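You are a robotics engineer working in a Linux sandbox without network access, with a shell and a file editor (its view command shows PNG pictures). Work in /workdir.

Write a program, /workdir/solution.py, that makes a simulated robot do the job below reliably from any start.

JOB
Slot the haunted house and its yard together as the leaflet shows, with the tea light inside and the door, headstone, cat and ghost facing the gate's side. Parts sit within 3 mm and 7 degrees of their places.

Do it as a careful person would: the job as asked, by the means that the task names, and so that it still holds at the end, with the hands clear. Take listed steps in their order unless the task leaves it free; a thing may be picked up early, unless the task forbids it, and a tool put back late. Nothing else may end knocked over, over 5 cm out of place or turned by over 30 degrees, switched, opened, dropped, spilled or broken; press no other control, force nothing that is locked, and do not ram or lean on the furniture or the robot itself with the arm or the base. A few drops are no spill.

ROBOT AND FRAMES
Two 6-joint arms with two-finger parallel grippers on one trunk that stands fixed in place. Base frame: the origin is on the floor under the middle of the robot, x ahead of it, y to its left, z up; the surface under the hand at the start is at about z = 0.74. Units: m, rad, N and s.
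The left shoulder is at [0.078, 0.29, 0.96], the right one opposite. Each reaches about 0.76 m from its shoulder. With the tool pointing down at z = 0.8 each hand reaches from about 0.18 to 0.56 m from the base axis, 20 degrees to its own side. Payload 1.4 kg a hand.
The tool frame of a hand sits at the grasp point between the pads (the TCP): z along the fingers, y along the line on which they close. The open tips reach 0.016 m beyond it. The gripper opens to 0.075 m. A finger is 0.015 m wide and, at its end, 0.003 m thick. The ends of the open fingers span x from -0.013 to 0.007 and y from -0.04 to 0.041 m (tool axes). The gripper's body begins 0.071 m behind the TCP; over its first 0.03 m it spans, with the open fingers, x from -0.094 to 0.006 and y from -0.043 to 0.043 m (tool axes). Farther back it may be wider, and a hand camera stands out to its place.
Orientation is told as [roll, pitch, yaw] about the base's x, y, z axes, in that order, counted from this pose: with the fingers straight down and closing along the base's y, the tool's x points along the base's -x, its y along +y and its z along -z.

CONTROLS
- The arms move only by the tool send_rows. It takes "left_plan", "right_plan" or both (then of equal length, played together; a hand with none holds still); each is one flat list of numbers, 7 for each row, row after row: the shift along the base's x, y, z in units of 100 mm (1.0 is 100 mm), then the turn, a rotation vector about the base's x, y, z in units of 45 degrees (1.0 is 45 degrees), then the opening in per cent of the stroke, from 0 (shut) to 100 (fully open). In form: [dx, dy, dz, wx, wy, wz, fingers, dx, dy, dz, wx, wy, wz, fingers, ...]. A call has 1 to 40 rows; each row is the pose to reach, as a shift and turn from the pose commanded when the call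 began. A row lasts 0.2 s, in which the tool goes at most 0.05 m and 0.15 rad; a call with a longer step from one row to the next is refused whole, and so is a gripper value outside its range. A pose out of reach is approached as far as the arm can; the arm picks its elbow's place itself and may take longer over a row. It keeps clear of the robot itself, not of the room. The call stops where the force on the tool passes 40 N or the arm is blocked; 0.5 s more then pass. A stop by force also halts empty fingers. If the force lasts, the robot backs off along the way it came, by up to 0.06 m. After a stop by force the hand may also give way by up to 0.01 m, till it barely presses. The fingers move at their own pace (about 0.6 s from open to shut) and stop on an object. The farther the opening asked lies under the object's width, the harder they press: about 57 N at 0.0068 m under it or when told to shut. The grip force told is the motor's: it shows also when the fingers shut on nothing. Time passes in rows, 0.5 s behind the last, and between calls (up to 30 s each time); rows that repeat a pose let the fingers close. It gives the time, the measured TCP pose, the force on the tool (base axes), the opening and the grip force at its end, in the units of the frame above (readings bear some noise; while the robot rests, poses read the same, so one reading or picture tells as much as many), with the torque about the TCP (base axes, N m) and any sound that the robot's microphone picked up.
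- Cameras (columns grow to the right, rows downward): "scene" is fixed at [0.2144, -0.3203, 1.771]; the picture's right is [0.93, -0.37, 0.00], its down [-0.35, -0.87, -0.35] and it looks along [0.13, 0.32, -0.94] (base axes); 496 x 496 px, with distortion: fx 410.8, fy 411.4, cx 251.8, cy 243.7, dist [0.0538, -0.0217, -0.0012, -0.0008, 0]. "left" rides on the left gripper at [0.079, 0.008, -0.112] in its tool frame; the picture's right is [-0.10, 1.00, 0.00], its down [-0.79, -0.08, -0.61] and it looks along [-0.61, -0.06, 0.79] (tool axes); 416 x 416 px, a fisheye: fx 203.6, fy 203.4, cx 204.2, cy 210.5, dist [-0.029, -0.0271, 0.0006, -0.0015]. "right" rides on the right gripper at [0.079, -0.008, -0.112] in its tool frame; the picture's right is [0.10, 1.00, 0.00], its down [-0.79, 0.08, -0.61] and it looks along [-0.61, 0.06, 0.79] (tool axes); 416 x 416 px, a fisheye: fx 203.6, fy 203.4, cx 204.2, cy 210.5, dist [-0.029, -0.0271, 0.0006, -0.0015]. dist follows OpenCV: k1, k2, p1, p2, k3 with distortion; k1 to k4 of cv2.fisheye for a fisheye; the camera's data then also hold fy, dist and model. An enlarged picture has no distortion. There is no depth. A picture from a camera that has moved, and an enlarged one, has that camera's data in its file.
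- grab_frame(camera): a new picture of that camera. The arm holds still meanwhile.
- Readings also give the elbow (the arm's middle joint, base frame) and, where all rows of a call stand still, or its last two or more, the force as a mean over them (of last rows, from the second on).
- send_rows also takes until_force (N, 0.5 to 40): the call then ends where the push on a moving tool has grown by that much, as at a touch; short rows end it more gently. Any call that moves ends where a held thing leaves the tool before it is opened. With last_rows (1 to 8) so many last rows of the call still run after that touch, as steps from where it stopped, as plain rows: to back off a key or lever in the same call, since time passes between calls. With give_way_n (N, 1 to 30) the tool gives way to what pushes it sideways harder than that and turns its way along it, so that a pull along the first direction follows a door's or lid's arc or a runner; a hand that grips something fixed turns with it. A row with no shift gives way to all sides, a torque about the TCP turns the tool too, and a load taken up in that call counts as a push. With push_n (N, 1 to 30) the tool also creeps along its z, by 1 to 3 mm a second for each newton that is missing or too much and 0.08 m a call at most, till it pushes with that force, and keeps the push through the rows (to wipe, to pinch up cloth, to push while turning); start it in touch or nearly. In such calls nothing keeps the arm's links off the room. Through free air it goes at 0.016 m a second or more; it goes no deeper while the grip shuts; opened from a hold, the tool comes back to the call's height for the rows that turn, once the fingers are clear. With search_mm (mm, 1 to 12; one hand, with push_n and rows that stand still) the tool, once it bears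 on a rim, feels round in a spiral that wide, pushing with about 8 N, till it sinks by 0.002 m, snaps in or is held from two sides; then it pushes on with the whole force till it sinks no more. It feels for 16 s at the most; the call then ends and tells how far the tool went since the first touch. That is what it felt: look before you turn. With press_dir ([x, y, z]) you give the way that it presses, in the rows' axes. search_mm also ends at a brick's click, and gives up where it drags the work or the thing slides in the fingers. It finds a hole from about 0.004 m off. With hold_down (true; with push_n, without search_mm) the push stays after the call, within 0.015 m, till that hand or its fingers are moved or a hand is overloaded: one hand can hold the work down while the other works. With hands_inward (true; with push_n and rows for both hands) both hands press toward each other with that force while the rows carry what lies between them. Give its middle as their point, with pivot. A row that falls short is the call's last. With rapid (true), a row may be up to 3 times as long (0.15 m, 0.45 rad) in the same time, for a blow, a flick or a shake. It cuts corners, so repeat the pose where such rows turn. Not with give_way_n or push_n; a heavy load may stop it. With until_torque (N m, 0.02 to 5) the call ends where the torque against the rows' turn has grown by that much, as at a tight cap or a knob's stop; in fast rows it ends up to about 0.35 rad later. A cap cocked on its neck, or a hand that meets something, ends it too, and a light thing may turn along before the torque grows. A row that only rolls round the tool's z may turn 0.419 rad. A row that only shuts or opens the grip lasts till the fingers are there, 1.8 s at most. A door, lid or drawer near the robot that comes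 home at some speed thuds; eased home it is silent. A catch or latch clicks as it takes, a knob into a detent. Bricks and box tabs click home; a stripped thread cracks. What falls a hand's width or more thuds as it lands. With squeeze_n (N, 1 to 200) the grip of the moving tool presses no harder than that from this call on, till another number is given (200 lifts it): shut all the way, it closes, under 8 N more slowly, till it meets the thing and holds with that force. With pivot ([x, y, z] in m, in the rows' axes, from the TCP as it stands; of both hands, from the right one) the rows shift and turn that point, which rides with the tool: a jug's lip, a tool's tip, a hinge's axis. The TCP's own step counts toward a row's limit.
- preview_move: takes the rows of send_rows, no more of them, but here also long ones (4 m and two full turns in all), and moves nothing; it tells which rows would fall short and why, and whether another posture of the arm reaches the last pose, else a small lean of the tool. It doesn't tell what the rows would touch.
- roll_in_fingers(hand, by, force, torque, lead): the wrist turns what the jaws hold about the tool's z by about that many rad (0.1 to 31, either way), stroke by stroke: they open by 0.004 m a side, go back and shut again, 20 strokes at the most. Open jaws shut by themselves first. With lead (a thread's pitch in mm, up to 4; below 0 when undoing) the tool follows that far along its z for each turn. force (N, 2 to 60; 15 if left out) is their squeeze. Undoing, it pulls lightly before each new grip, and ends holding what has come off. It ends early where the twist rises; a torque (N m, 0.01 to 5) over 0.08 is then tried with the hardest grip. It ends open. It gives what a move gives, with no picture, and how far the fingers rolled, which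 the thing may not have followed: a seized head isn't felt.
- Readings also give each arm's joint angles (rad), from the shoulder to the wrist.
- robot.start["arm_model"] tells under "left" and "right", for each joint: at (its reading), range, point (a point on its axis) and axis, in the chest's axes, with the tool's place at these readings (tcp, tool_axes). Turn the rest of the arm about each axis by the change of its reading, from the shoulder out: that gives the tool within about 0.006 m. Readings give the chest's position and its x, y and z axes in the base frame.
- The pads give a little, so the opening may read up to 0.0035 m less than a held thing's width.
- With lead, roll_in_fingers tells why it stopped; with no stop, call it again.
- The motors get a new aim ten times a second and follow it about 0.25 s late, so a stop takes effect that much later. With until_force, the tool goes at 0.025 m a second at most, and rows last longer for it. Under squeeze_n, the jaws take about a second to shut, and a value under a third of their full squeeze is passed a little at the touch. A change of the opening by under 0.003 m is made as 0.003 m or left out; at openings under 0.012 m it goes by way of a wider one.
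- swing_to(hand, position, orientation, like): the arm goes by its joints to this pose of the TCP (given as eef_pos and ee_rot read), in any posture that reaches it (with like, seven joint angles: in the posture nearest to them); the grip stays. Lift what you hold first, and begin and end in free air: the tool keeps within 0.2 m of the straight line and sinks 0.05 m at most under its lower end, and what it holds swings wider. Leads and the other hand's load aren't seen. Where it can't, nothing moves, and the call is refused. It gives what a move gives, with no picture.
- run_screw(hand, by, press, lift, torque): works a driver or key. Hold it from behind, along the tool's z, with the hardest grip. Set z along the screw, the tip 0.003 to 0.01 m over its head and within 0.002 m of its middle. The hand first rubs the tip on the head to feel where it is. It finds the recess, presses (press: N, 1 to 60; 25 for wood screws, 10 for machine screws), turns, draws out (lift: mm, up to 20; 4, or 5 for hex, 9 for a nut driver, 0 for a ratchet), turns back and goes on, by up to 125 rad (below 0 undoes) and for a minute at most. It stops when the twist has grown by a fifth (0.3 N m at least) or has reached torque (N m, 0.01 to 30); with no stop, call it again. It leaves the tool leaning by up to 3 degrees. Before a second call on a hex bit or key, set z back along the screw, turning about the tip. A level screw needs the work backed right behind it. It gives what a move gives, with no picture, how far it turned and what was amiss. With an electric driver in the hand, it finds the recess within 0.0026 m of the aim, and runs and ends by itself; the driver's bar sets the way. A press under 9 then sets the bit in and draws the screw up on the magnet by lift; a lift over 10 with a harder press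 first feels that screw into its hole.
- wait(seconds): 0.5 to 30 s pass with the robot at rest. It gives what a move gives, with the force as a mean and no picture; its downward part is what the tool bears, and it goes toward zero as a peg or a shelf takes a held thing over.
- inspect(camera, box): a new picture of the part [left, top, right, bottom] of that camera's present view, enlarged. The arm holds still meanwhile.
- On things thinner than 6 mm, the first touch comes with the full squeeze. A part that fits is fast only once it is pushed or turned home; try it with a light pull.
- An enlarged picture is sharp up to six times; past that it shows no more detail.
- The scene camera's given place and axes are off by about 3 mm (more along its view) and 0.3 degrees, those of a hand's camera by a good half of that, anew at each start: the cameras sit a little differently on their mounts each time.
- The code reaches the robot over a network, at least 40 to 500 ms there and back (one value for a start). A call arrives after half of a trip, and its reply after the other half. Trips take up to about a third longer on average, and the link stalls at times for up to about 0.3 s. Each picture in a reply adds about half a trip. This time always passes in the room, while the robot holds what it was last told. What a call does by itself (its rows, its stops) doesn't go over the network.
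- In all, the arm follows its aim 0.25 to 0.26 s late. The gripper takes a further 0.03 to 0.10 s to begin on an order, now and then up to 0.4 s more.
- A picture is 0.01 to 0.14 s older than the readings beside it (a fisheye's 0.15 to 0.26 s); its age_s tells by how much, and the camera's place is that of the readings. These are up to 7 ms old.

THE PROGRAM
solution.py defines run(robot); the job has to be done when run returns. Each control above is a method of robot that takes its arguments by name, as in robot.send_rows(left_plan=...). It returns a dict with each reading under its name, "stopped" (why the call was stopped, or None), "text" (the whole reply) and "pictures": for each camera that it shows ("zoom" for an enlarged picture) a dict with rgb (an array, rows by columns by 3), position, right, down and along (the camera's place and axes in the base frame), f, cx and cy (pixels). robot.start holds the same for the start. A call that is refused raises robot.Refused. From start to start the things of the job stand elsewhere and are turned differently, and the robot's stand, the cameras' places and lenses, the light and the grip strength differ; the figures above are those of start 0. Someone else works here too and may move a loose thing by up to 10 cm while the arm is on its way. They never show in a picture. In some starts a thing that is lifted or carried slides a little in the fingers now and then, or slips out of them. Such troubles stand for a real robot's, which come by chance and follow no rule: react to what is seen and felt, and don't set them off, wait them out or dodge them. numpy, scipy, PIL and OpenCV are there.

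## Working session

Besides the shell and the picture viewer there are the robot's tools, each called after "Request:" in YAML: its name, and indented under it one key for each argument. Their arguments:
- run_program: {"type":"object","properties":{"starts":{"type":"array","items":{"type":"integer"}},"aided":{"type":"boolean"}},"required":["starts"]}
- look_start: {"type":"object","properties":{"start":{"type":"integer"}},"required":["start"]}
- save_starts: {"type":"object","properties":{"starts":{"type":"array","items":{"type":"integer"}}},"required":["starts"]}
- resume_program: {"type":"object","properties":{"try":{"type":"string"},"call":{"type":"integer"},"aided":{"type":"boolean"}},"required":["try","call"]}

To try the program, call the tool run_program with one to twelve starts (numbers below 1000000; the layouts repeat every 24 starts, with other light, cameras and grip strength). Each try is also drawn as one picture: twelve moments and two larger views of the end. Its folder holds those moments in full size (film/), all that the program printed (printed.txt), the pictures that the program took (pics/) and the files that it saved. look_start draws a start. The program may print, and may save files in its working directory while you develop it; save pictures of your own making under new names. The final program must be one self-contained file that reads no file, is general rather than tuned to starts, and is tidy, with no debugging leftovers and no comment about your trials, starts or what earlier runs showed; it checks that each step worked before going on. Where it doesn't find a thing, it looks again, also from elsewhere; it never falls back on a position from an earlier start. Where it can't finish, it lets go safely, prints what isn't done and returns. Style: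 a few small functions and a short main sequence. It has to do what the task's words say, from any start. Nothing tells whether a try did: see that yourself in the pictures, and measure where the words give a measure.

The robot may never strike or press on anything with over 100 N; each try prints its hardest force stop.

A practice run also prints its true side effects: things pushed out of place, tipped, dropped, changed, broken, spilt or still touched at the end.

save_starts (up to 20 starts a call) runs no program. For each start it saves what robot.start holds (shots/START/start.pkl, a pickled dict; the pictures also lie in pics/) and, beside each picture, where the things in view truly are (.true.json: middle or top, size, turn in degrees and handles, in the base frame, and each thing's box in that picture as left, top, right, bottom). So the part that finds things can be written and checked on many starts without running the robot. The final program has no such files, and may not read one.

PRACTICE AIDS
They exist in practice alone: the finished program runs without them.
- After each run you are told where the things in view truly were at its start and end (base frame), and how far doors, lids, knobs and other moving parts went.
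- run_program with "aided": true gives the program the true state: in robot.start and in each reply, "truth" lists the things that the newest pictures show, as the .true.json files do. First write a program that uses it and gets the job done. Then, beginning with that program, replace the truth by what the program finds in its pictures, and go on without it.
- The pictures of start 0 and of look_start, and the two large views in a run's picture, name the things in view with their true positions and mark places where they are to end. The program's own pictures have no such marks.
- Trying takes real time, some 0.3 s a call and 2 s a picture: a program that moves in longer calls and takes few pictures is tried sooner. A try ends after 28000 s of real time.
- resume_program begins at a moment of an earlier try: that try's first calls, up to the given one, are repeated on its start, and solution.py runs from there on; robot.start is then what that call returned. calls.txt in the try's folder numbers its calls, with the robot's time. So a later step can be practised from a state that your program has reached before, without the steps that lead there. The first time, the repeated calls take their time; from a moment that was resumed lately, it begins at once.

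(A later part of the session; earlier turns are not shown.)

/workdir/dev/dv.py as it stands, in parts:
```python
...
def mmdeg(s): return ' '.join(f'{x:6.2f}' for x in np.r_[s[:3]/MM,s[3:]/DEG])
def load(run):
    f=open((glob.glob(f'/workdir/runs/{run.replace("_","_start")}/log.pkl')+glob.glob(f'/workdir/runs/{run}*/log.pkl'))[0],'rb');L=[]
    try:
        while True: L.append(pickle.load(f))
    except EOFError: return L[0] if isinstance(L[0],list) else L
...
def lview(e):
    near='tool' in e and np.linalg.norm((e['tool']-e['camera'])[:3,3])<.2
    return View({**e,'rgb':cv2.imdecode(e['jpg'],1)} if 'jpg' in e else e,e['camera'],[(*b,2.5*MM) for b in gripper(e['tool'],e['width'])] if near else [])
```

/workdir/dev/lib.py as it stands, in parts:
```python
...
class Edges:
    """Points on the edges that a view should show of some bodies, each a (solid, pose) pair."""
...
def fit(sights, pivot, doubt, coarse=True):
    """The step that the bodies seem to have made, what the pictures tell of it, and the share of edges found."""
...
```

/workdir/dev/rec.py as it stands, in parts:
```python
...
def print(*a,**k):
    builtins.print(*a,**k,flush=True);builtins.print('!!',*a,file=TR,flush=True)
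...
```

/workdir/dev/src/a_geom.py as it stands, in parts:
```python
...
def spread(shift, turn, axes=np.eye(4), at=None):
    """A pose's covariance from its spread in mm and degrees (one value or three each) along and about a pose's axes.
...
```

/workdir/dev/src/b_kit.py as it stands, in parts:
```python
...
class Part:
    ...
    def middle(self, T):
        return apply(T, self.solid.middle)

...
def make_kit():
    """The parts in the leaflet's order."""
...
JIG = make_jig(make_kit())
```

```bash
cd /workdir/dev; cat src/c_vision.py src/f_find.py
```

```text
# ---------------------------------------------------------------- seeing

class View:
    """An enlarged picture (it has no distortion), its camera's pose, and the bodies that are right before it."""

    def __init__(self, picture, camera, screens=()):
        self.rgb = cv2.GaussianBlur(picture["rgb"].astype(np.float32), (0, 0), 0.7)
        self.focal, self.centre = picture["f"], np.array([picture["cx"], picture["cy"]])
        self.size = len(self.rgb)
        self.camera, self.screens = camera, screens
        self.maps = {}

    def project(self, points):
        local = (points - self.camera[:3, 3]) @ self.camera[:3, :3]
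        return self.focal * local[..., :2] / np.maximum(local[..., 2:], 0.005) + self.centre

    def rays(self, pixels):
        return unit(np.c_[(pixels - self.centre) / self.focal, np.ones(len(pixels))] @ self.camera[:3, :3].T)

    def holds(self, points, border=3):
        pixels = self.project(points)
        return ((pixels > border) & (pixels < self.size - 1 - border)).all(-1)

    def colours(self, pixels):
        pixels = np.atleast_3d(pixels).astype(np.float32)
        return cv2.remap(self.rgb, pixels, None, cv2.INTER_LINEAR, borderMode=cv2.BORDER_REPLICATE)

    def silhouette(self, bodies, scale=1.0):
        """A mask of the pixels that these bodies, each a (solid, pose) pair, cover."""
        mask = np.zeros((round(self.size * scale),) * 2, np.float32)
        for solid, T in bodies:
            for piece in solid.pieces:
                pixels = np.clip((self.project(apply(T, piece * MM)) + 0.5) * scale - 0.5, -3000, 3000)
                cv2.fillConvexPoly(mask, cv2.convexHull(np.int32(pixels * 8)), 1, shift=3)
        return mask

    def edge_map(self, reach):
        """For eight directions, how strong an edge lies within reach of each pixel, beyond the clutter there."""
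        if not self.maps:
            soft = cv2.GaussianBlur(np.sqrt(self.rgb), (0, 0), 0.8)
            across, down = (cv2.Sobel(soft, -1, *order) for order in ((1, 0), (0, 1)))
            tensor = (across * across - down * down).sum(2) + 2j * (across * down).sum(2)
            strength = np.sqrt(abs(tensor))
            ridge = np.clip((strength / (cv2.dilate(strength, np.ones((3, 3))) + 1e-3) - 0.6) * 4, 0, 1)
            strength = ridge * strength ** 2 / (strength ** 2 + 2.0 ** 2)
            self.maps[0] = [np.float32(strength * np.clip(2 * np.cos(np.angle(tensor) - k * np.pi / 4) - 0.8, 0, 1))
                            for k in range(8)]
        if reach not in self.maps:
            disc = cv2.getStructuringElement(cv2.MORPH_ELLIPSE, (2 * (reach // 2) + 1,) * 2)
            near = [cv2.GaussianBlur(cv2.dilate(m, disc), (0, 0), reach / 2) for m in self.maps[0]]
            self.maps[reach] = np.pad([m - 0.7 * cv2.blur(m, (41, 41)) for m in near], ((0, 0), (1, 1), (1, 1)))
        return self.maps[reach]


class Edges:
    """Points on the edges that a view should show of some bodies, each a (solid, pose) pair."""

    def __init__(self, view, bodies, others=(), border=3):
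        self.view, eye = view, view.camera[:3, 3]
        found = [np.zeros((0, 9))]
        for solid, T in bodies:
            shown = solid.showing(apply(inv(T), eye)) & view.holds(apply(T, solid.points), border)
            found.append(np.c_[apply(T, solid.points[shown]), solid.tangents[shown] @ T[:3, :3].T,
                               solid.dark_side[shown] @ T[:3, :3].T])
        found = np.vstack(found)
        foreshortened = abs((unit(found[:, :3] - eye) * found[:, 3:6]).sum(1)) > 0.97
        found = found[~foreshortened]
        for solid, T, margin in [*[(*body, -0.15 * MM) for body in bodies], *others]:
            found = found[~solid.hides(apply(inv(T), eye), apply(inv(T), found[:, :3]), margin)]
        self.points, self.tangents, self.dark_side = found[:, :3], found[:, 3:6], found[:, 6:]

    def image(self, motion):
        """The points' pixels and the edges' normals there, once the bodies have made this motion."""
        pixels = self.view.project(apply(motion, self.points))
        along = unit(self.view.project(apply(motion, self.points + self.tangents * 0.1 * MM)) - pixels)
        return pixels, along[:, ::-1] * [1, -1]

    def flow(self, motion, pivot):
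        """How the pixels move with small shifts and turns about the pivot."""
        points = apply(motion, self.points)
        nudged = [points + axis * 1e-5 for axis in np.eye(3)]
        nudged += [points + np.cross(axis * 1e-5, points - pivot) for axis in np.eye(3)]
        return ((self.view.project(np.array(nudged)) - self.view.project(points)) / 1e-5).transpose(1, 2, 0)

    def scores(self, motions, reach):
        """How well the picture's edges agree with each of many motions."""
        some = slice(None, None, 1 + len(self.points) // (900 // max(reach, 3)))
        normals = self.image(motions[0])[1][some]
        direction = np.round(np.arctan2(normals[:, 1], normals[:, 0]) * 8 / np.pi).astype(int) % 8
        points = np.float32(self.points[some]) @ np.float32(motions[:, :3, :3]).transpose(0, 2, 1)
        pixels = np.clip(self.view.project(points + motions[:, None, :3, 3]) + 1.5, 0, self.view.size + 1).astype(int)
        return self.view.edge_map(reach)[direction, pixels[..., 1], pixels[..., 0]].sum(1) * some.step

    def measure(self, motion, reach):
        """How far along its normal the picture's edge lies from each point, and whether there is one."""
        pixels, normals = self.image(motion)
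        offsets = np.arange(-reach - 2, reach + 2.1, 0.5)
        line = pixels[:, None] + offsets[:, None] * normals[:, None]
        along = (normals[:, ::-1] * [1, -1])[:, None]
        before, on, after = (self.view.colours(line + k * along) for k in (-1.5, 0, 1.5))
        profile, askew = (before + on + after) / 3, np.linalg.norm(after - before, axis=2)[:, 2:-3] / 2
        change, offsets = profile[:, 3:] - profile[:, :-3], (offsets[3:] + offsets[:-3]) / 2
        darker = ((self.view.project(apply(motion, self.points + self.dark_side * 0.1 * MM)) - pixels) * normals).sum(1)
        strength = np.linalg.norm(change, axis=2) * (change.sum(2) * darker[:, None] <= 0)
        left, middle, right = strength[:, :-2], strength[:, 1:-1], strength[:, 2:]
        peaks = (middle > left) & (middle >= right) & (askew < 0.5 * middle)
        best = (peaks * np.sqrt(middle) * np.exp(-0.5 * (offsets[1:-1] / reach) ** 2)).argmax(1)
        a, b, c, peak = (values[np.arange(len(best)), best] for values in (left, middle, right, peaks))
        offset = offsets[1:-1][best] + np.clip(0.25 * (a - c) / np.minimum(a - 2 * b + c, -1e-6), -0.5, 0.5)
        return offset, normals, peak * np.clip(b / 6 - 0.5, 0, 1) * self.view.holds(apply(motion, self.points))


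def motions_of(steps, pivot):
    """The rigid motions that shift the pivot and turn about it by these steps."""
    motions = np.tile(np.eye(4), (len(steps), 1, 1))
    motions[:, :3, :3] = Rotation.from_rotvec(steps[:, 3:]).as_matrix()
    motions[:, :3, 3] = pivot + steps[:, :3] - motions[:, :3, :3] @ pivot
    return motions


def search(sights, pivot, doubt):
    """The step within the doubt (a covariance) that best lays the edges on the pictures, coarse to fine."""
    random = np.random.default_rng(0)
    root = np.linalg.cholesky(doubt)
    flow = np.vstack([edges.flow(np.eye(4), pivot).reshape(-1, 6) for edges in sights]) @ root
    power, modes = np.linalg.eigh(flow.T @ flow * 2 / len(flow))
    pixels = np.sqrt(np.maximum(power, 1e-9))
    kept, width = np.zeros((1, 6)), np.minimum(1.2, pixels)
    for reach in [r for r in (12, 6, 3) if np.prod(1 + pixels / r) > 15 * r / 12 and r < pixels[-1]] + [2, 2]:
        count = int(np.clip(25 * np.prod(1 + 2 * width * pixels / reach), 300, 12000))
        tried = np.vstack([kept, kept[random.integers(len(kept), size=count)] + random.normal(size=(count, 6)) * width])
        motions = motions_of(tried @ modes.T @ root.T, pivot)
        score = sum(edges.scores(motions, reach) for edges in sights) / len(flow) * 400 - (tried ** 2).sum(1) / 2
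        kept = tried[np.argsort(-score)[:max(6, count // 150)]]
        width = np.minimum(0.5 * reach / pixels, np.minimum(0.4, pixels))
    return root @ modes @ kept[0]


def fit(sights, pivot, doubt, coarse=True):
    """The step that the bodies seem to have made, what the pictures tell of it, and the share of edges found."""
    sights = [edges for edges in sights if len(edges.points) > 5]
    if not sights:
        return np.zeros(6), np.zeros((6, 6)), 0.0
    step = search(sights, pivot, doubt) if coarse else np.zeros(6)
    for reach in (3, 2, 1.5, 1.5):
        motion = motions_of(step[None], pivot)[0]
        rows, offsets, weights = [], [], []
        for edges in sights:
            offset, normals, weight = edges.measure(motion, reach)
            rows.append(np.einsum("np,npk->nk", normals, edges.flow(motion, pivot + step[:3])))
            offsets.append(offset)
            weights.append(weight)
        rows, offsets, weights = np.vstack(rows), np.concatenate(offsets), np.concatenate(weights)
        change = np.zeros(6)
        for _ in range(4):
            trust = weights / (1 + ((offsets - rows @ change) / (0.5 * reach)) ** 2) ** 2
            told = (rows.T * trust) @ rows / (1 + trust.sum() / 60)
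            pull = (rows.T * trust) @ offsets / (1 + trust.sum() / 60)
            change = np.linalg.solve(told + inv(doubt), pull - inv(doubt) @ step)
        step = step + change
    return step, told, float((weights * (abs(offsets - rows @ change) < 1.3)).mean())


# ---------------------------------------------------------------- finding loose parts

GROUND = np.dstack(np.meshgrid(np.arange(-0.176, 0.36, 0.002), np.arange(-0.6, 0.6, 0.002), [0.0], indexing="ij"))
LOOKOUTS = [(-80, -240, 0), (-90, 0, 0), (130, -260, 0), (40, -400, 0), (200, -40, 0), (-40, 220, 0), (180, 200, 0)]
GROUND_TONES = np.array([(0.2, 0.23, 0.28), (0.355, 0.155, 0.07), (0, 0, 0)])  # of table, board and plate


def storey(points):
    """0 over the table, 1 over the board and 2 over the plate."""
    x, y = points[..., 0] / MM, points[..., 1] / MM
    return ((abs(x - 35) < 165) & (abs(y) < 330)).astype(int) + ((abs(x) < 90) & (abs(y) < 130))


def ground_height(points):
    return np.array([TABLE, 0, TOP * MM])[storey(points)]


def tones(rgb):
    """Redness, blueness and brightness, as logarithms."""
    red, green, blue = np.moveaxis(np.log(rgb + 8), -1, 0)
    return np.stack([red - green, blue - green, (red + green + blue) / 3], -1)


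def colour_cast(view):
    """What the camera and the light add to every tone, judged by the ground."""
    points = GROUND[12:-20:5, ::5].reshape(-1, 3)
    points = points[view.holds(points)]
    for solid, T, margin in view.screens:
        points = points[~solid.hides(apply(inv(T), view.camera[:3, 3]), apply(inv(T), points), margin)]
    return np.median(tones(view.colours(view.project(points)[None])[0]) - GROUND_TONES[storey(points)], 0)


def hidden(work, view, part):
    """The pixels that are taken by other parts or by the robot."""
    return view.silhouette([body[:2] for body in view.screens] + work.bodies(part) if view.screens else work.screens(part))


def resemblance(view, cast, part):
    """How much each pixel looks like the part, and unlike the ground."""
    shades = tones(view.rgb) - cast

    def like(tone, leeway):
        return 1 / (1 + (((shades - np.float32(tone)) ** 2) @ np.float32(leeway) ** -2 / 2.5) ** 2)

    ground = np.max([like(tone, (0.04, 0.06, 0.35)) for tone in GROUND_TONES], 0)
    return np.float32(like(part.tone, (0.13, 0.2, 0.45)) * (1 - ground))


def blobs(view, like, part):
    """Places where something of the part's colour and size may lie, the likeliest first."""
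    ground = GROUND + Z * np.sort(part.solid.reach)[0]
    like = cv2.remap(like, np.float32(view.project(ground)), None, cv2.INTER_LINEAR)
    nearness = np.clip((0.33 - ground[..., 0]) / 0.12, 0.15, 1)  # the leaflet stands behind, and has every colour
    size = max(np.sort(part.solid.reach)[:2].mean() / 0.002 * 0.7, 4)
    match = (cv2.GaussianBlur(like, (0, 0), size) - cv2.GaussianBlur(like, (0, 0), 2.5 * size)) * nearness
    for _ in range(5):
        best = np.unravel_index(match.argmax(), match.shape)
        if match[best] > 0.04:
            yield ground[best]
        cv2.circle(match, (int(best[1]), int(best[0])), int(part.solid.radius / 0.003) + 5, 0, -1)


def slid(T, middle, eye, ray, lift):
    """The pose shifted so that a point of it lies on this ray from the eye, higher by lift."""
    return pose(eye + ray * (middle[2] + lift - eye[2]) / ray[2] - middle) @ T


def guesses(view, like, part, place):
    """Each way of resting and each heading, shifted to where its outline covers most of the part's colour."""
    eye = view.camera[:3, 3]
    scale = min(1, 16 * np.linalg.norm(place - eye) / view.focal / part.solid.radius)
    gain = np.pad(cv2.resize(like - 0.3, (round(view.size * scale),) * 2, interpolation=cv2.INTER_AREA), 14, "edge")
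    for tilt in part.tilts:
        for heading in np.arange(0, 360 if tilt else 360 / part.alike, 30 if part.alike == 12 else 15):
            T = pose(place * [1, 1, 0], Z * heading * DEG) @ part.solid.resting(Y * tilt * DEG)
            _, score, _, shift = cv2.minMaxLoc(cv2.matchTemplate(gain, view.silhouette([(part.solid, T)], scale), cv2.TM_CCORR))
            middle = apply(T, part.solid.middle)
            ray = view.rays(view.project(middle[None]) + (np.array(shift) - 14) / scale)[0]
            for height in (TABLE, 0, TOP * MM):
                U = slid(T, middle, eye, ray, height)
                below = ground_height(apply(U, part.solid.middle) + np.array(box((-4, 4), (-4, 4), (0,))) * MM)
                if height in below:
                    yield score, U


def resting_doubt(part, T, size=1.0):
    """How far a part that seems to rest so may be off: little in height and tilt where it stands on level ground."""
    corners = part.outline(T)
    feet = corners[corners[:, 2] < corners[:, 2].min() + 2 * MM]
    level = np.ptp(storey(feet[:, None] + np.array(box((-5, 5), (-5, 5), (0,))) * MM)) == 0
    if T[2, 2] < 0.9 or not (level or part.solid is not ROOF):
        return spread((4, 4, 4), (7, 7, 10)) * size ** 2
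    return spread((4 * size, 4 * size, 0.6 if level else 4 * size), (0.4, 0.4, 8 * size if part.alike < 12 else 0.3))


def identify(work, view, cast, part, place):
    """The part's best pose near a place in this picture, as (score, pose)."""
    like, covered = resemblance(view, cast, part), hidden(work, view, part)
    options = sorted(guesses(view, np.where(covered > 0, np.minimum(like, 0.3), like), part, place), key=lambda o: -o[0])
    nudges = motions_of(np.array(list(itertools.product(*[(-2 * MM, 0, 2 * MM)] * 2, *[(0,)] * 4))), place)

    def edge_score(T):
        edges = Edges(view, [(part.solid, T)])
        return edges.scores(nudges, 6).max() / (len(edges.points) + 10) if len(edges.points) > 5 else -1

    options = sorted([T for score, T in options[:40] if score > 0.6 * options[0][0]], key=edge_score, reverse=True)
    options = options[:4] + [T for T in options[4:] if T[2, 2] > 0.9][:1] + [part.pose] * (part.pose is not None)
    best = (0, None)
    for T in options:
        T, found = work.see(view, part, T, resting_doubt(part, T))
        mask = view.silhouette([(part.solid, T)])
        shown = (like * mask * (1 - covered)).sum() / (mask.sum() + 1)
        best = max(best, (found * min(1, shown / 0.4) * (1 if T[2, 2] > 0.9 else 0.93), T), key=lambda b: b[0])
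    return best


def spot(work, part, overview, look):
    """Seeks the part in an overview and in closer pictures, which look(points) takes. Returns whether it was found."""
    cast, best = colour_cast(overview), (0, None)
    covered = cv2.dilate(hidden(work, overview, part), np.ones((3, 3)))
    expected = [] if part.pose is None else [part.middle(part.pose)]
    for place in [*expected, *blobs(overview, resemblance(overview, cast, part) * (1 - covered), part)]:
        view = look(place + np.array(box(*[(-1, 1)] * 2, (0,))) * (part.solid.radius + 0.02))
        result = identify(work, view, cast, part, place)
        trace("spot", view, part=part.name, T=result[1], score=result[0], at=place / MM)
        best = max(best, result, key=lambda b: b[0])
        if best[0] > 0.66:
            break
    if best[0] > 0.52:
        part.pose, part.slot = best[1], None
    return best[0] > 0.52


def spot_from(work, arm, q, part, place):
    """Seeks the part about a place with a hand's camera, from these joint angles."""
    work.travel(arm, q)
    overview = work.locate(arm, place[None], 125)
    trace("wide", overview)
    part.examined = spot(work, part, overview, lambda points: arm.picture(points, 36))
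    return part.examined


def examine(work, part):
    """Looks from near at a part that was seen from afar, and from another side if need be."""
    tried = []
    for arm, q, way in work.viewpoints(part, part.pose):
        if len(tried) < 2 and all(way @ other < 0.85 for other in tried):
            tried.append(way)
            if spot_from(work, arm, q, part, part.middle(part.pose)):
                return
    part.pose = None
    raise Trouble(f"the {part.name} is not where it seemed to be")


def spot_from_afar(work, parts):
    """Seeks parts with the scene camera, the largest first."""
    work.stand_aside()
    overview = work.scene(np.array(box((-0.17, 0.3), (-0.5, 0.36), (0,))))
    trace("overview", overview)
    for part in sorted(parts, key=lambda part: -part.solid.radius):
        spot(work, part, overview, work.scene)


def search_with_hands(work, parts):
    """Seeks the parts that are still missing with the hands' cameras, from above one place after another."""
    for place in np.array(LOOKOUTS) * MM:
        for part in [part for part in parts if part.pose is None]:
            for arm, q, _ in itertools.islice(work.viewpoints(part, pose(place), np.array([0.4, 0, -0.9]), (0.3, 0.35)), 1):
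                spot_from(work, arm, q, part, place)
```

```bash
cd /workdir; ls runs runs/019_start0 | head -80; cat runs/019_start0/trace.txt | cut -c1-170 | tail -150; cat dev/v.py dev/dv.py; nproc
```

```text
runs:
002_start1
003_start11
004_start0
005_start0
006_start2
007_start0
008_start0
009_start1
010_start1
011_start1
012_start1
013_start0
014_start0
015_start0
016_start0
017_start0
018_start11
018_start13
018_start14
018_start17
018_start18
018_start2
018_start3
018_start4
018_start5
018_start7
019_start0
019_start8

runs/019_start0:
calls.txt
film
film.png
log.pkl
pics
printed.txt
solution.py
state192.pkl
state215.pkl
state243.pkl
state266.pkl
state279.pkl
state292.pkl
state315.pkl
state33.pkl
state53.pkl
state76.pkl
state96.pkl
trace.txt
 242 c162 stage  11.0  -1.7  25.8  -0.2  -2.0   0.6 s=h24.3 d3.5
 245 c163 stage   7.8  -0.7  26.0  -0.2  -1.5   0.1 s=h23.8 d4.0
 248 c164 stage   8.0  -0.7  25.9  -0.2  -1.4   0.1 s=h24.0 d5.0
 250 c165 stage   8.6  -1.0  25.1  -0.2  -1.7   0.1 s=h23.9 d6.0
 252 c166 stage   7.8  -1.5  26.4  -0.4  -1.5   0.1 s=h25.1 d0.5
 252 c167 hold    0.2   0.1  -0.3  -0.0   0.5  -0.1 #37 cam 0.95 1.3 found=0.81 width=0.0027
 252 c167 end     8.4  -0.7  26.9  -0.4  -1.2   0.4
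 254 c168 stage   0.8  -1.1  67.3  -0.2   0.0   0.1 s=h68.0
 256 c170 hold   -0.5   0.1  -0.1   0.0  -0.0   0.1 #38 cam 0.94 0.5 found=0.83 width=0.0027
 256 c170 hover   0.0  -1.1   0.9  -0.1  -0.7  -0.1 way=1,-0,0
 258 c171 stage  -2.4  -0.3  31.1   0.1  -2.3   0.1 s=h31.0 s-1.8 l1.0
 260 c172 stage   8.2   0.2  25.7  -0.1  -3.8   0.7 s=h29.0 l1.0 d2.5 o2.0
 262 c173 stage  11.3  -0.1  25.7  -0.2  -4.3   0.1 s=h25.7 l1.0 d2.5 o3.0
 264 c174 stage   5.9  -0.4  26.4  -0.0  -1.2   0.1 s=h25.7 d3.5
 266 c175 stage   6.0  -0.6  26.1  -0.2  -1.0   0.0 s=h24.4 d4.0
 269 c176 stage   5.8  -0.6  26.1  -0.4  -1.2  -0.3 s=h24.1 d5.0
 271 c177 stage   4.3  -0.7  25.6  -0.1  -1.0  -0.3 s=h24.1 d6.0
 272 c178 stage   5.7  -1.1  26.4  -0.3  -1.2   0.0 s=h25.6 d0.5
 273 c179 hold   -0.7   0.2  -0.1  -0.1  -0.1   0.2 #39 cam 0.93 0.2 found=0.86 width=0.0027
 273 c179 end     6.0  -0.9  26.9  -0.1  -1.3   0.0
 275 c180 stage   1.1   0.2  67.8  -0.1  -0.1   0.1 s=h68.0
 280 c183 hold   -0.6   0.1  -0.1   0.0  -0.1   0.2 #40 cam 0.90 0.5 found=0.91 width=0.0027
 281 c185 hold   -0.6   0.3  -0.1  -0.2  -0.0   0.0 #41 cam 0.88 0.5 found=0.92 width=0.0027
 281 c185 hover  -1.1  -0.0  -0.8   0.1  -0.1  -0.1 way=1,0,0
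 283 c186 stage   2.6   1.5   6.2   0.3   4.8   0.3 s=h8.5 l1.0 d2.5 o2.0
 284 c187 stage   3.1   1.2   4.2   0.2   4.3  -0.1 s=h6.2 l1.0 d2.5 o3.0
 286 c188 stage   0.5   1.8  -0.3   0.2   0.3   0.2 s=h4.2 d3.5
 287 c189 stage   0.3   0.7  -0.3   0.1  -0.0   0.1 s=h-0.3 d0.5
 288 c190 hold   -0.5   0.3  -0.1  -0.2   0.0  -0.2 #42 cam 0.86 1.0 found=0.94 width=0.0027
 288 c190 end     0.0   1.6  -0.1   0.2   0.1   0.4
 291 c192 MOVE  part=right window wall arm=left cost=4.3 z=0,-0.4,-0.9 at=0,0,66 w=4 to=38,-28,13
 292 c194 pre     0.2  -0.1   0.1  -0.2  -0.6  -0.4 #43 cam 0.86 0.4 found=0.93
 295 c198 grip    1.0   0.3  -0.3  -0.0  -0.2   0.3 width=0.0027
 302 c202 slid?   2.7  -0.0  -1.3   0.1   2.8   0.1 found=0.83
 302 c202 hold    0.3  -0.1  -0.3   0.1   0.4  -0.1 #44 cam 0.94 0.1 found=0.8 width=0.0027
 304 c204 hold    1.6  -0.0   0.2  -0.2   0.1  -0.1 #45 cam 0.92 1.1 found=0.87 width=0.0027
 304 c204 hover  -1.6   0.7  -1.8   0.4  -0.1   0.3 way=1,-0,0
 306 c205 stage  -2.4   0.1  26.7   0.4  -1.8  -0.2 s=h31.0 s-1.8 l1.0
 308 c206 stage   8.9   0.8  22.3   0.2  -3.8   1.0 s=h29.0 l1.0 d2.5 o2.0
 310 c207 stage  11.0   0.7  21.3  -0.2  -4.4   0.6 s=h22.3 l1.0 d2.5 o3.0
 313 c208 stage   0.6   0.6  13.7   0.1   0.2   0.3 s=h21.3 d3.5
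 316 c209 stage   1.2  -0.1   1.0   0.1   0.1  -0.1 s=h11.7 d4.0
 319 c210 stage   2.7   0.7  -0.9   0.0  -0.5  -0.3 s=d4.0
 320 c211 stage   2.0  -0.9  -0.3  -0.1  -0.5  -0.0 s=h-0.9 d0.5
 321 c212 hold   -0.5  -0.1  -0.5   0.0   0.5  -0.1 #46 cam 0.95 0.3 found=0.91 width=0.0027
 321 c212 end     3.3  -0.8   1.3  -0.2  -0.1  -0.2
 323 c215 after   0.0  -0.2  -0.1   0.2  -0.2  -0.3 #47 cam 0.94 0.5 found=0.91
 324 c215 MOVE  part=left window wall arm=left cost=1.8 z=0,-0.4,-0.9 at=0,0,66 w=4 to=38,48,13
 327 c217 pre    -0.2   0.1   0.0   0.0   0.3  -0.0 #48 cam 0.90 0.7 found=0.91
 330 c221 grip    0.9  -0.6   1.6  -0.2  -0.2  -0.1 width=0.0027
 335 c224 hold   -0.3   0.3  -0.0  -0.2  -0.1   0.1 #49 cam 0.95 1.0 found=0.89 width=0.0027
 337 c226 hold   -0.3   0.4  -0.1  -0.2  -0.0   0.2 #50 cam 0.95 0.8 found=0.87 width=0.0027
 337 c226 hover  -0.7  -0.4  -0.6   0.1   0.1  -0.3 way=1,-0,0
 339 c227 stage  -0.8   0.3  29.5   0.1  -2.0   0.2 s=h31.0 s-1.8 l1.0
 342 c228 stage   5.5   0.6  25.6  -0.0  -3.2   0.8 s=h29.0 l1.0 d2.5 o2.0
 343 c229 stage   6.4   0.6  25.1  -0.0  -3.5   0.1 s=h25.6 l1.0 d2.5 o3.0
 346 c230 stage  -2.5   0.8  18.5   0.4   0.6   0.3 s=h25.1 d3.5
 349 c231 stage  -0.7   0.2   8.0   0.2   0.4   0.0 s=h16.5 d4.0
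 352 c232 stage   0.1   0.8  -0.1   0.2   0.5   0.1 s=h6.0 d4.0
 354 c233 stage   0.4  -0.6  -0.2  -0.2  -0.0   0.3 s=h-0.1 d0.5
 354 c234 hold   -0.3   0.3  -0.1  -0.2  -0.0   0.2 #51 cam 0.95 0.6 found=0.94 width=0.0027
 354 c234 end     0.5   0.1  -0.4  -0.2   0.1   0.1
 356 c237 after   0.0   0.0  -0.2  -0.0  -0.2  -0.1 #52 cam 0.97 0.3 found=0.96
 362 c242 wide  #53 cam 0.67 1.5
 363 c243 spot  #54 part=roof score=0.67 at=162,-258,34
 364 c243 MOVE  part=roof arm=right cost=0.13 z=0.2,0,-1 at=-2,0,75 w=5 to=38,10,59
 366 c245 pre     0.2  -1.0   0.9   0.0   0.3   0.6 #55 cam 0.96 1.2 found=0.87
 369 c249 grip   -0.4   0.7   0.0  -0.0  -0.1   0.3 width=0.0034
 376 c252 hold    0.1   0.4  -0.2  -0.2  -0.0   0.1 #56 cam 0.93 1.9 found=0.89 width=0.0034
 378 c254 hold    0.2   0.4  -0.2  -0.2  -0.0   0.0 #57 cam 0.92 0.8 found=0.86 width=0.0034
 378 c254 hover  -2.1   0.6  -1.1  -0.3   0.1   0.2 way=-1,0,0
 381 c255 stage -10.7  -2.5  14.3  -0.8  -1.9   0.4 s=h18.0 l1.0 d2.5 o2.0
 383 c256 stage -14.5  -3.0  13.9  -0.5  -1.6   0.5 s=h14.3 l1.0 d2.5 o3.0
 387 c257 stage  -6.2  -1.4   6.4  -0.8   1.2  -0.2 s=h13.9 d3.5
 391 c258 stage  -2.2   0.7  -0.7  -0.2   0.4  -0.1 s=h4.4 d4.0
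 393 c259 stage  -0.9  -0.2  -0.4  -0.0   0.2  -0.1 s=h-0.7 d0.5
 394 c260 hold    0.1   0.5  -0.2  -0.2  -0.1   0.0 #58 cam 0.93 0.9 found=0.88 width=0.0034
 394 c260 end    -1.6   0.2  -0.3   0.0   0.1  -0.1
 396 c263 after  -0.6   0.4  -8.6   0.1  -3.6  -0.4 #59 cam 0.90 0.9 found=0.59
 398 c265 wide  #60 cam 0.89 1.1
 399 c266 spot  #61 part=tower score=0.82 at=193,-143,55
 399 c266 MOVE  part=tower arm=right cost=0.28 z=0.3,0,-0.9 at=-2,0,96 w=36 to=45,-84,4
 401 c268 pre    -0.7   0.7   1.1  -0.1  -0.1   0.8 #62 cam 0.91 0.8 found=0.96
 403 c270 pre    -0.1  -0.1   0.3  -0.0  -0.0   0.1 #63 cam 0.94 0.5 found=0.91
 405 c272 grip   -1.3  -0.4  -0.2   0.1   0.2  -0.1 width=0.035
!! tower: there is no free way
!! tower: there is no free way
 410 c275 hold   -0.3   0.9   0.2  -0.3  -0.1   0.1 #64 cam 0.93 0.2 found=0.87 width=0.035
 414 c279 MOVE  part=tower arm=right cost=0.82 z=0.6,0,-0.8 at=-4,0,95 w=36 to=45,-84,4
 416 c281 pre    -1.4   0.5   1.3  -0.1   0.0   0.1 #65 cam 0.92 1.2 found=0.92
 418 c283 pre     0.1  -0.2  -0.2  -0.0   0.0  -0.2 #66 cam 0.96 0.7 found=0.81
 421 c285 grip   -0.5  -0.2  -0.4  -0.0   0.0   0.1 width=0.035
!! tower: there is no free way
!! tower: there is no free way
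 426 c288 slid?  -0.8  -0.3   1.3   0.3  -0.7  -0.2 found=0.82
 426 c288 hold   -0.6  -0.3   0.8   0.3  -0.1  -0.2 #67 cam 0.98 0.5 found=0.77 width=0.035
 430 c292 MOVE  part=tower arm=right cost=1.4 z=-0.5,0,-0.9 at=3,0,95 w=36 to=45,-84,4
 434 c294 pre    -0.6   1.2   0.4   0.2  -0.1   0.3 #68 cam 0.88 2.4 found=0.9
 435 c296 pre     0.3   0.2  -0.5  -0.0   0.0  -0.0 #69 cam 0.86 1.4 found=1
 438 c298 grip    0.2  -1.1  -1.6   0.1   0.2  -0.3 width=0.035
 443 c301 hold    0.3   0.1   0.0  -0.0  -0.1   0.0 #70 cam 0.94 1.7 found=0.99 width=0.035
 446 c303 hold    0.1   0.1  -0.0   0.0  -0.2   0.0 #71 cam 0.95 0.4 found=0.99 width=0.035
 446 c303 hover  -0.7   0.6  -1.2  -0.1   0.1   0.3 way=-0.7,0.7,0
 448 c304 stage  -3.0  -1.1   6.8  -5.3  -4.9  -0.2 s=h9.0 l1.0 d2.5 o2.0
 450 c305 stage  -4.0   0.6   5.1  -5.1  -5.2   0.2 s=h6.8 l1.0 d2.5 o3.0
 453 c306 stage  -2.0  -1.8   0.4  -0.8   0.5  -0.4 s=h5.1 d3.5
 454 c307 stage  -2.2  -0.7   0.4  -0.2   0.1   0.4 s=h0.4 d0.5
 455 c308 hold    0.3   0.1   0.0  -0.0  -0.1   0.0 #72 cam 0.80 1.2 found=1 width=0.035
 455 c308 end    -0.9  -0.4   0.4  -0.1   0.1   0.4
 457 c311 after  -0.0   0.0   0.6   0.0  -0.2   0.2 #73 cam 0.91 0.8 found=0.94
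 460 c313 wide  #74 cam 0.94 1.5
 460 c314 spot  #75 part=spire score=0.0053144754 at=30,-206,32
 461 c315 spot  #76 part=spire score=0.73478335 at=98,-210,22
 461 c315 MOVE  part=spire arm=right cost=0.46 z=0,0,-1 at=0,0,24 w=44 to=45,-84,108
 463 c317 pre    -1.7   1.5   0.1   0.1   0.1   0.2 #77 cam 0.94 1.8 found=0.8
 465 c319 pre    -0.2   0.0   0.3  -0.2   0.1  -0.1 #78 cam 0.75 0.8 found=0.75
 467 c321 grip   -0.7  -0.2  -0.1   0.1   0.1  -0.2 width=0.03
!! spire: the fingers missed the spire
 470 c325 wide  #79 cam 0.92 1.2
 471 c326 spot  #80 part=spire score=0.11812496 at=83,-210,32
 472 c327 spot  #81 part=spire score=0.09625162 at=94,-214,22
 472 c328 spot  #82 part=spire score=0.17144275 at=60,-202,22
 474 c330 wide  #83 cam 0.80 1.1
 475 c331 spot  #84 part=spire score=0.12508737 at=83,-210,32
 476 c332 spot  #85 part=spire score=0.13352887 at=76,-202,22
 476 c333 spot  #86 part=spire score=0.100267276 at=112,-200,22
!! spire: the spire is not where it seemed to be
 480 c337 overview #87
 481 c338 spot  #88 part=spire score=0.44 at=80,-208,22
 484 c341 wide  #89 cam 0.84 1.4
 485 c342 spot  #90 part=spire score=0.25801608 at=80,-210,22
 486 c343 spot  #91 part=spire score=0.36510968 at=116,-212,22
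 487 c344 spot  #92 part=spire score=0.23475996 at=44,-212,22
 489 c346 wide  #93 cam 0.85 1.3
 490 c347 spot  #94 part=spire score=0.5 at=86,-214,22
 491 c348 spot  #95 part=spire score=0.38 at=116,-234,22
 492 c349 spot  #96 part=spire score=0.31 at=56,-194,22
 494 c351 wide  #97 cam 0.82 0.5
 495 c352 spot  #98 part=spire score=0 at=78,-206,22
 495 c353 spot  #99 part=spire score=0 at=114,-208,22
 497 c355 wide  #100 cam 0.81 1.9
 497 c356 spot  #101 part=spire score=0 at=78,-206,22
 498 c357 spot  #102 part=spire score=0.40408698 at=108,-186,22
 501 c359 wide  #103 cam 0.84 0.5
 502 c360 spot  #104 part=spire score=0.3851408 at=82,-212,22
 503 c361 spot  #105 part=spire score=0.4440733 at=94,-246,22
 505 c363 wide  #106 cam 0.83 0.8
 507 c365 wide  #107 cam 0.85 2.5
!! Not in place: spire, trunk, tree top, ghost, cat, cross, headstone, orange pumpkin, yellow pumpkin, gate, right fence, left fence
!! real 510s cpu 53s
"""v.py run idx... : overlays of logged looks"""
from dv import *
L=load(sys.argv[1]);K={p.name:p for p in make_kit()};ims=[]
sc=1.45 if len(sys.argv)<7 else 1.1
for i in sys.argv[2:]:
    raw=i.endswith('r');e=L[int(i.rstrip('r'))];v=lview(e);im=base_im(v,sc)
    if not raw:
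        oth=[(*b,0) for b in gripper(e['tool'],e['width'])[:3]] if 'tool' in e and np.linalg.norm((e['tool']-e['camera'])[:3,3])<.2 else []
        P=[(K[n].solid,T,0) for n,T in e['poses'].items() if T is not None and n!=e.get('part')]
        me=[(K[e['part']].solid,e['T'],0)] if e.get('T') is not None else []
        dots(im,v.project(Edges(v,[(JIG,np.eye(4))],oth+P+me).points),(0,255,255),sc,2)
        if me: dots(im,v.project(Edges(v,[me[0][:2]],oth+P+[(JIG,np.eye(4),-.0003)]).points),(255,0,255),sc,2)
        if oth: dots(im,v.project(Edges(v,[o[:2] for o in oth[:2]]).points),(255,255,0),sc,2)
    cv2.putText(im,f"{i} {e['tag']} {e.get('part','')}",(4,14),0,.5,(255,255,255),1);ims.append(im)
save(tile(ims,3 if len(ims) in(5,6) else 4 if len(ims)>4 else 2 if len(ims)==4 else 3))
"""helpers for looking at fits"""
import sys; sys.path.insert(0,'/workdir/dev')
import pickle,glob,time
from lib import *
from PIL import Image
np.set_printoptions(precision=3,suppress=True,linewidth=170)
def campose(p): return pose(p['position'],np.array([p['right'],p['down'],p['along']]).T)
def save(im,n='a'): Image.fromarray(np.uint8(np.clip(im,0,255))).save(f'/workdir/dev/{n}.png')
def hp(ims):
    h=max(i.shape[0] for i in ims); return np.hstack([np.pad(i,((0,h-i.shape[0]),(0,4),(0,0))) for i in ims])
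def vp(ims):
    w=max(i.shape[1] for i in ims); return np.vstack([np.pad(i,((0,4),(0,w-i.shape[1]),(0,0))) for i in ims])
def tile(ims,c): return vp([hp(ims[i:i+c]) for i in range(0,len(ims),c)])
def base_im(v,sc=2,gam=.75): return np.uint8(255*(np.clip(cv2.resize(v.rgb,None,fx=sc,fy=sc,interpolation=cv2.INTER_CUBIC),0,255)/255)**gam)
def dots(im,px,col,sc=2,r=3):
    for u in px:
        if np.abs(u).max()<3000: cv2.circle(im,tuple(np.round(((u+.5)*sc-.5)*4).astype(int).tolist()),r,col,-1,cv2.LINE_AA,2)
    return im
def show(v,bodies,others=(),sc=2,col=(0,255,255),im=None):
    e=Edges(v,bodies,others)
    return dots(base_im(v,sc) if im is None else im,v.project(e.points),col,sc)
def mmdeg(s): return ' '.join(f'{x:6.2f}' for x in np.r_[s[:3]/MM,s[3:]/DEG])
def load(run):
    f=open((glob.glob(f'/workdir/runs/{run.replace("_","_start")}/log.pkl')+glob.glob(f'/workdir/runs/{run}*/log.pkl'))[0],'rb');L=[]
    try:
        while True: L.append(pickle.load(f))
    except EOFError: return L[0] if isinstance(L[0],list) else L
import json
def rpic(f):
    p=json.load(open(f[:-4]+'.json'));p={k:(np.array(v) if isinstance(v,list) else v) for k,v in p.items()};p['rgb']=np.array(Image.open(f).convert('RGB'));return p
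class Replay:
    """gives back the zoom pictures of a run in order"""
    def __init__(s,run,start):
        s.start=pickle.load(open(f'/workdir/shots/{start}/start.pkl','rb'));s.files=sorted(glob.glob(f'/workdir/runs/{run}*/pics/*zoom*.png'));s.k=0
    def inspect(s,**k): s.k+=1;return {'pictures':{'zoom':rpic(s.files[min(s.k,len(s.files))-1])}}
def lview(e):
    near='tool' in e and np.linalg.norm((e['tool']-e['camera'])[:3,3])<.2
    return View({**e,'rgb':cv2.imdecode(e['jpg'],1)} if 'jpg' in e else e,e['camera'],[(*b,2.5*MM) for b in gripper(e['tool'],e['width'])] if near else [])
2
```

```bash
cd /workdir/dev; python3 v.py 019_0 37r 46r 58r 59r; sed -n 1,75p ../runs/019_start0/trace.txt | cut -c1-130 | grep -v spot | tail -62
```

```text
  53 c42 slid?  -0.3   0.4  -0.7   0.0   1.1   0.0 found=0.8
  53 c42 hold   -0.4   0.4  -0.5   0.1   0.8   0.0 #11 cam 0.99 3.8 found=0.79 width=0.034
  55 c44 hold   -0.4   0.3  -0.5   0.0   0.8   0.0 #12 cam 0.99 0.9 found=0.82 width=0.034
  55 c44 hover  -0.7  -1.2  -0.7   0.0   0.1  -0.2 way=-0.8,-0.6,0
  56 c45 stage  -2.2  -1.1   5.0   2.9  -4.4   0.1 s=h9.0 l1.0 d2.5 o2.0
  58 c46 stage  -2.1  -1.4   1.4   3.2  -4.7   0.1 s=h5.0 l1.0 d2.5 o3.0
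  60 c47 stage  -0.5  -0.1   0.8  -0.3   0.2   0.0 s=h1.4 d3.5
  62 c48 stage  -0.1  -0.0   0.5  -0.1   0.1   0.2 s=d4.0
  63 c49 stage  -0.6  -0.4   1.0  -0.2   0.0   0.2 s=h0.5 d0.5
  64 c50 slid?  -0.2   0.4  -1.7   0.0   0.4   0.0 found=0.75
  64 c50 hold   -1.0   0.5  -0.6   0.0  -0.4   0.0 #13 cam 0.99 1.2 found=0.71 width=0.034
  64 c50 end     0.9   0.9   1.1   0.6  -1.3   0.2
  66 c53 after   0.3  -0.0   0.8  -0.5   0.8   0.0 #14 cam 0.99 0.9 found=0.9
  66 c53 MOVE  part=stone gable arm=left cost=1.1 z=0,-0.5,-0.9 at=0,0,85 w=4 to=68,10,4
  72 c58 pre    -0.4   0.4   0.0  -0.0   1.8   0.1 #15 cam 0.93 6.0 found=0.54
  75 c62 grip    1.4   0.0  -1.5  -0.0   0.0   0.1 width=0.0032
  80 c65 hold   -0.9   0.3   0.5   0.0  -0.4   0.2 #16 cam 0.95 0.9 found=0.91 width=0.0032
  82 c67 hold   -0.9   0.3   0.5   0.0  -0.5   0.2 #17 cam 0.95 1.6 found=0.89 width=0.0032
  82 c67 hover  -0.2   0.4  -0.6   0.0   0.1   0.1 way=0.7,0.7,0
  84 c68 stage   2.6   3.0   1.8  -3.1   4.6   0.2 s=h9.0 l1.0 d2.5 o2.0
  86 c69 stage   4.0   3.8   1.2  -3.3   4.3   0.0 s=h1.8 l1.0 d2.5 o3.0
  89 c70 stage   0.2   1.2   0.9  -0.1   0.2   0.0 s=h1.2 d3.5
  91 c71 stage   0.5   0.6   0.7  -0.2   0.0  -0.2 s=d4.0
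  92 c72 stage   0.2   0.9   1.6   0.0   0.2  -0.0 s=h0.7 d0.5
  93 c73 hold   -1.4   0.1   1.3   0.1  -1.2   0.2 #18 cam 0.95 0.8 found=0.9 width=0.0032
  93 c73 end     0.1   0.5   1.9  -0.8   0.2  -0.0
  95 c76 after   0.2   0.0  -1.3  -0.1   0.0   0.1 #19 cam 0.95 1.6 found=0.91
  96 c76 MOVE  part=door wall arm=left cost=0.59 z=0,-0.3,-0.9 at=0,0,85 w=4 to=8,10,4
  98 c78 pre    -0.2   0.2   0.1  -0.0   2.6  -0.5 #20 cam 0.87 1.6 found=0.62
 102 c82 grip    0.5   0.8   0.8  -0.1  -0.0   0.2 width=0.0032
 106 c85 hold    0.3   0.2   0.2  -0.0  -0.0   0.2 #21 cam 0.97 1.2 found=0.94 width=0.003
 108 c87 hold    0.3   0.2   0.2   0.0  -0.0   0.2 #22 cam 0.98 0.6 found=0.95 width=0.003
 108 c87 hover   0.4   0.4  -0.9   0.3   0.0  -0.2 way=0.7,0.7,0
 110 c88 stage   2.3   2.4   4.7  -3.3   4.6   0.1 s=h9.0 l1.0 d2.5 o2.0
 112 c89 stage   3.2   3.0   2.4  -3.4   4.3  -0.2 s=h4.7 l1.0 d2.5 o3.0
 114 c90 stage  -1.1   0.8   2.3   0.2   0.4   0.1 s=h2.4 d3.5
 117 c91 stage  -0.7  -0.0   1.4   0.1   0.0   0.0 s=h0.3 d4.0
 118 c92 stage  -0.6   0.0   2.1   0.0   0.1   0.1 s=h1.4 d0.5
 118 c93 hold    0.2   0.1   0.2   0.1  -0.1   0.2 #23 cam 0.97 0.9 found=0.95 width=0.003
 118 c93 end     0.1   0.2   1.7   0.0   0.2   0.2
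 120 c96 after   0.3  -0.0  -0.0  -0.2   0.1   0.2 #24 cam 0.97 0.8 found=0.93
 122 c96 MOVE  part=right window wall arm=left cost=2.3 z=0,-0.4,-0.9 at=0,0,66 w=4 to=38,-28,13
 124 c98 pre     0.5   0.2  -0.0  -0.0  -0.4   0.0 #25 cam 0.86 3.2 found=0.94
 126 c102 grip    1.3   1.1   0.4   0.1  -0.1   0.2 width=0.0027
 132 c106 hold    0.2   0.1  -0.5   0.0   0.6   0.0 #26 cam 0.94 4.1 found=0.84 width=0.0027
 134 c108 hold    0.2   0.2  -0.5  -0.1   0.6   0.1 #27 cam 0.93 1.7 found=0.87 width=0.0027
 134 c108 hover   0.3  -0.1  -1.6   0.2  -0.2   0.1 way=1,-0,0
 136 c109 stage  -2.2  -1.2  30.3   0.1  -1.9  -0.1 s=h31.0 s-1.8 l1.0
 138 c110 stage   6.0  -0.4  25.8   0.1  -3.5   0.6 s=h29.0 l1.0 d2.5 o2.0
 140 c111 stage   8.1  -0.5  25.8   0.1  -3.8   0.0 s=h25.8 l1.0 d2.5 o3.0
 143 c112 stage   2.4  -1.3  27.2   0.0  -0.9  -0.1 s=h25.8 d3.5
 146 c113 stage   3.0  -0.5  26.8   0.0  -0.7  -0.4 s=h25.2 d4.0
 149 c114 stage   2.8  -1.3  26.8  -0.1  -0.7  -0.6 s=h24.8 d5.0
 152 c115 stage   1.3  -1.4  27.2  -0.4  -0.2  -0.6 s=h24.8 d6.0
 153 c116 stage   2.4  -1.7  27.5  -0.4  -0.4  -0.2 s=h27.2 d0.5
 154 c117 hold    0.2   0.2  -0.5  -0.1   0.7   0.2 #28 cam 0.93 1.5 found=0.85 width=0.0027
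 154 c117 end     4.0  -1.1  27.7  -0.3  -0.5  -0.1
 156 c118 stage  -0.5  -1.4  67.4  -0.2   0.1  -0.1 s=h68.0
 158 c120 hold    0.1   0.3  -0.5  -0.2   0.5   0.1 #29 cam 0.93 0.4 found=0.9 width=0.0027
 158 c120 hover  -0.5  -0.9  -0.0  -0.1  -0.0   0.1 way=1,-0,0
 161 c121 stage  -1.6  -0.5  29.3   0.1  -2.0  -0.0 s=h31.0 s-1.8 l1.0
 163 c122 stage   7.9   0.6  27.2   0.1  -3.7   0.9 s=h29.0 l1.0 d2.5 o2.0
```

View /workdir/dev/a.png

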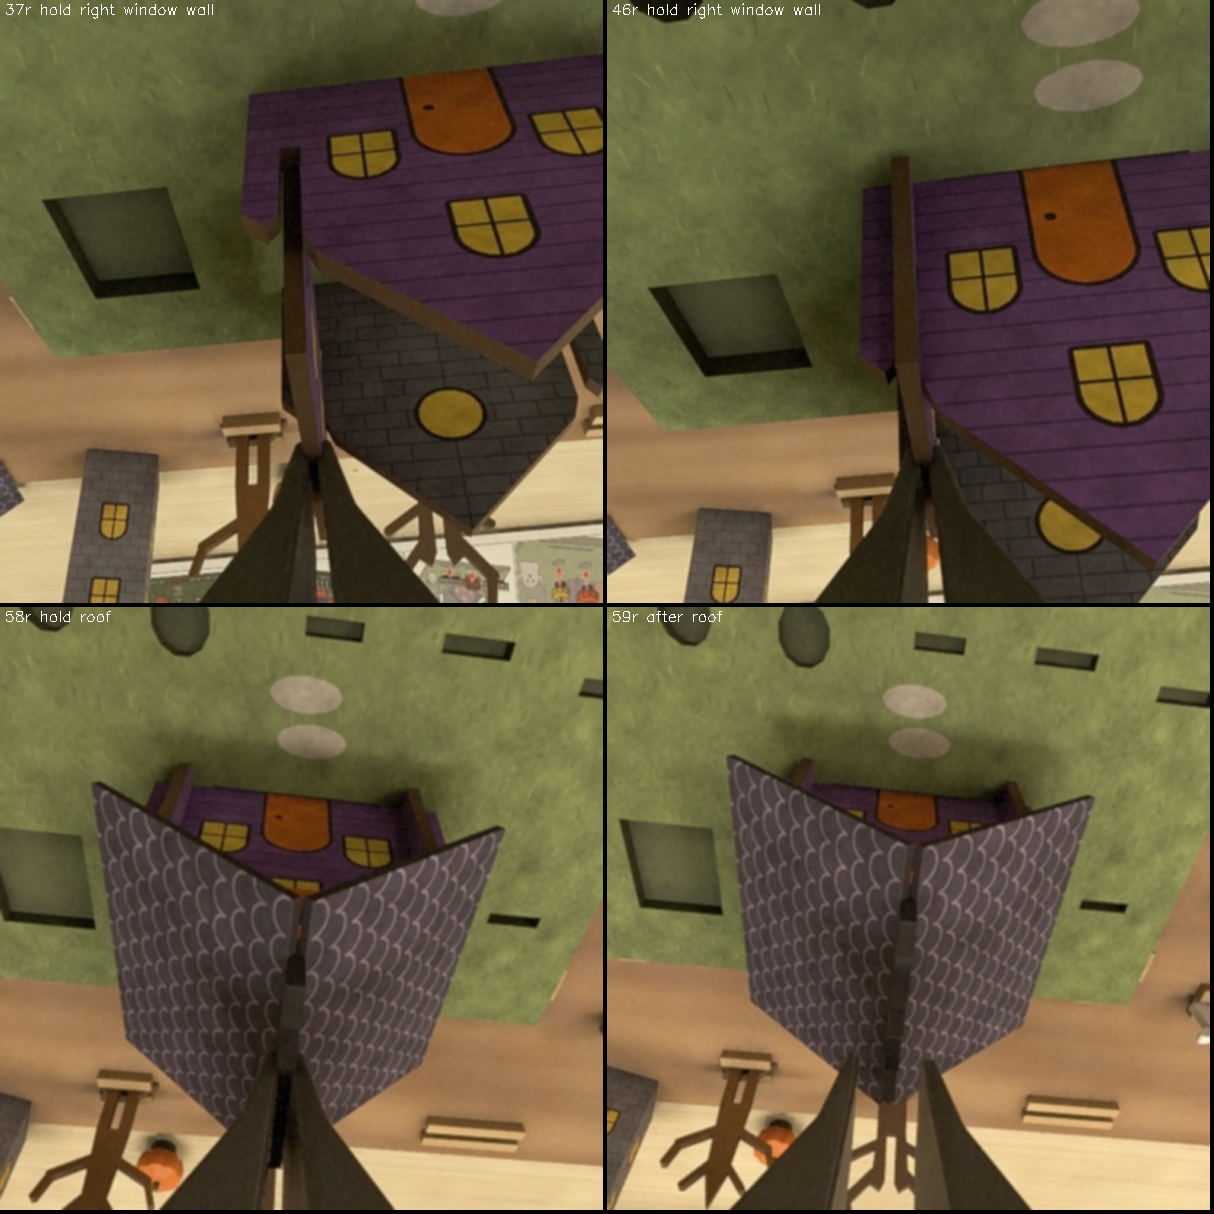

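```bash
cd /workdir/dev; cat > t1.py <<'E'
from dv import *
L=load('019_0');K={p.name:p for p in make_kit()}
r=K['roof']
for i in (57,58,59,60,64,67,71,72,73):
    e=L[i];v=lview(e)
    oth=[*v.screens]
    if i in(57,): continue
    ed=Edges(v,[(r.solid,r.place)],oth)
    st,told,f=fit([ed],r.middle(r.place),spread((6,1,4),(1,5,1)))
    print(i,e['tag'],len(ed.points),mmdeg(st),round(f,2))
    for n in('door wall','stone gable'):
        p=K[n];ed=Edges(v,[(p.solid,p.place)],oth+[(r.solid,r.place,.008),(JIG,np.eye(4),-.0005)]+[(K[m].solid,K[m].place,0) for m in('right window wall','left window wall')])
        st,told,f=fit([ed],p.place[:3,3],spread((.3,.3,1),(.3,4,.3)));print('    ',n,len(ed.points),mmdeg(st),round(f,2))
E
timeout 100 python3 t1.py; python3 v.py 019_0 54r 55r 60r 72r; tail -5 ../runs/019_start0/printed.txt; sed -n 255,266p ../runs/019_start0/calls.txt | cut -c1-250
```

```text
58 hold 320  -1.56   0.07  -0.28   0.20   0.14  -0.08 0.89
     door wall 10   0.05  -0.00   0.16   0.01   1.35  -0.03 0.56
     stone gable 0   0.00   0.00   0.00   0.00   0.00   0.00 0.0
59 after 355  -7.51   0.08  -0.92   0.28  -0.40  -0.12 0.85
     door wall 7   0.05  -0.00   0.17   0.02   1.52  -0.07 0.72
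     stone gable 0   0.00   0.00   0.00   0.00   0.00   0.00 0.0
60 wide 123  -6.55   0.35  -3.26   0.22  -6.51   0.85 0.54
     door wall 0   0.00   0.00   0.00   0.00   0.00   0.00 0.0
     stone gable 0   0.00   0.00   0.00   0.00   0.00   0.00 0.0
64 hold 0   0.00   0.00   0.00   0.00   0.00   0.00 0.0
     door wall 0   0.00   0.00   0.00   0.00   0.00   0.00 0.0
     stone gable 0   0.00   0.00   0.00   0.00   0.00   0.00 0.0
67 hold 0   0.00   0.00   0.00   0.00   0.00   0.00 0.0
     door wall 0   0.00   0.00   0.00   0.00   0.00   0.00 0.0
     stone gable 0   0.00   0.00   0.00   0.00   0.00   0.00 0.0
71 hold 180  -8.09   0.62  -0.09   0.15  -0.39  -0.13 0.76
     door wall 0   0.00   0.00   0.00   0.00   0.00   0.00 0.0
     stone gable 0   0.00   0.00   0.00   0.00   0.00   0.00 0.0
72 hold 114  -7.88   0.66  -0.30   0.07  -0.10   0.04 0.82
     door wall 0   0.00   0.00   0.00   0.00   0.00   0.00 0.0
     stone gable 0   0.00   0.00   0.00   0.00   0.00   0.00 0.0
73 after 156  -7.91   0.58  -0.43   0.37  -0.23  -0.09 0.81
     door wall 0   0.00   0.00   0.00   0.00   0.00   0.00 0.0
     stone gable 0   0.00   0.00   0.00   0.00   0.00   0.00 0.0
tower: there is no free way
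spire: the fingers missed the spire
spire: the spire is not where it seemed to be
Not in place: spire, trunk, tree top, ghost, cat, cross, headstone, orange pumpkin, yellow pumpkin, gate, right fence, left fence
real 510s cpu 53s
255 735.7 s send_rows
256 738.4 s send_rows
257 742.0 s send_rows
258 745.9 s send_rows
259 747.9 s send_rows
260 748.3 s inspect
261 750.4 s send_rows
262 753.1 s send_rows
263 753.4 s inspect
264 759.8 s send_rows
265 760.2 s inspect
266 760.8 s inspect
```

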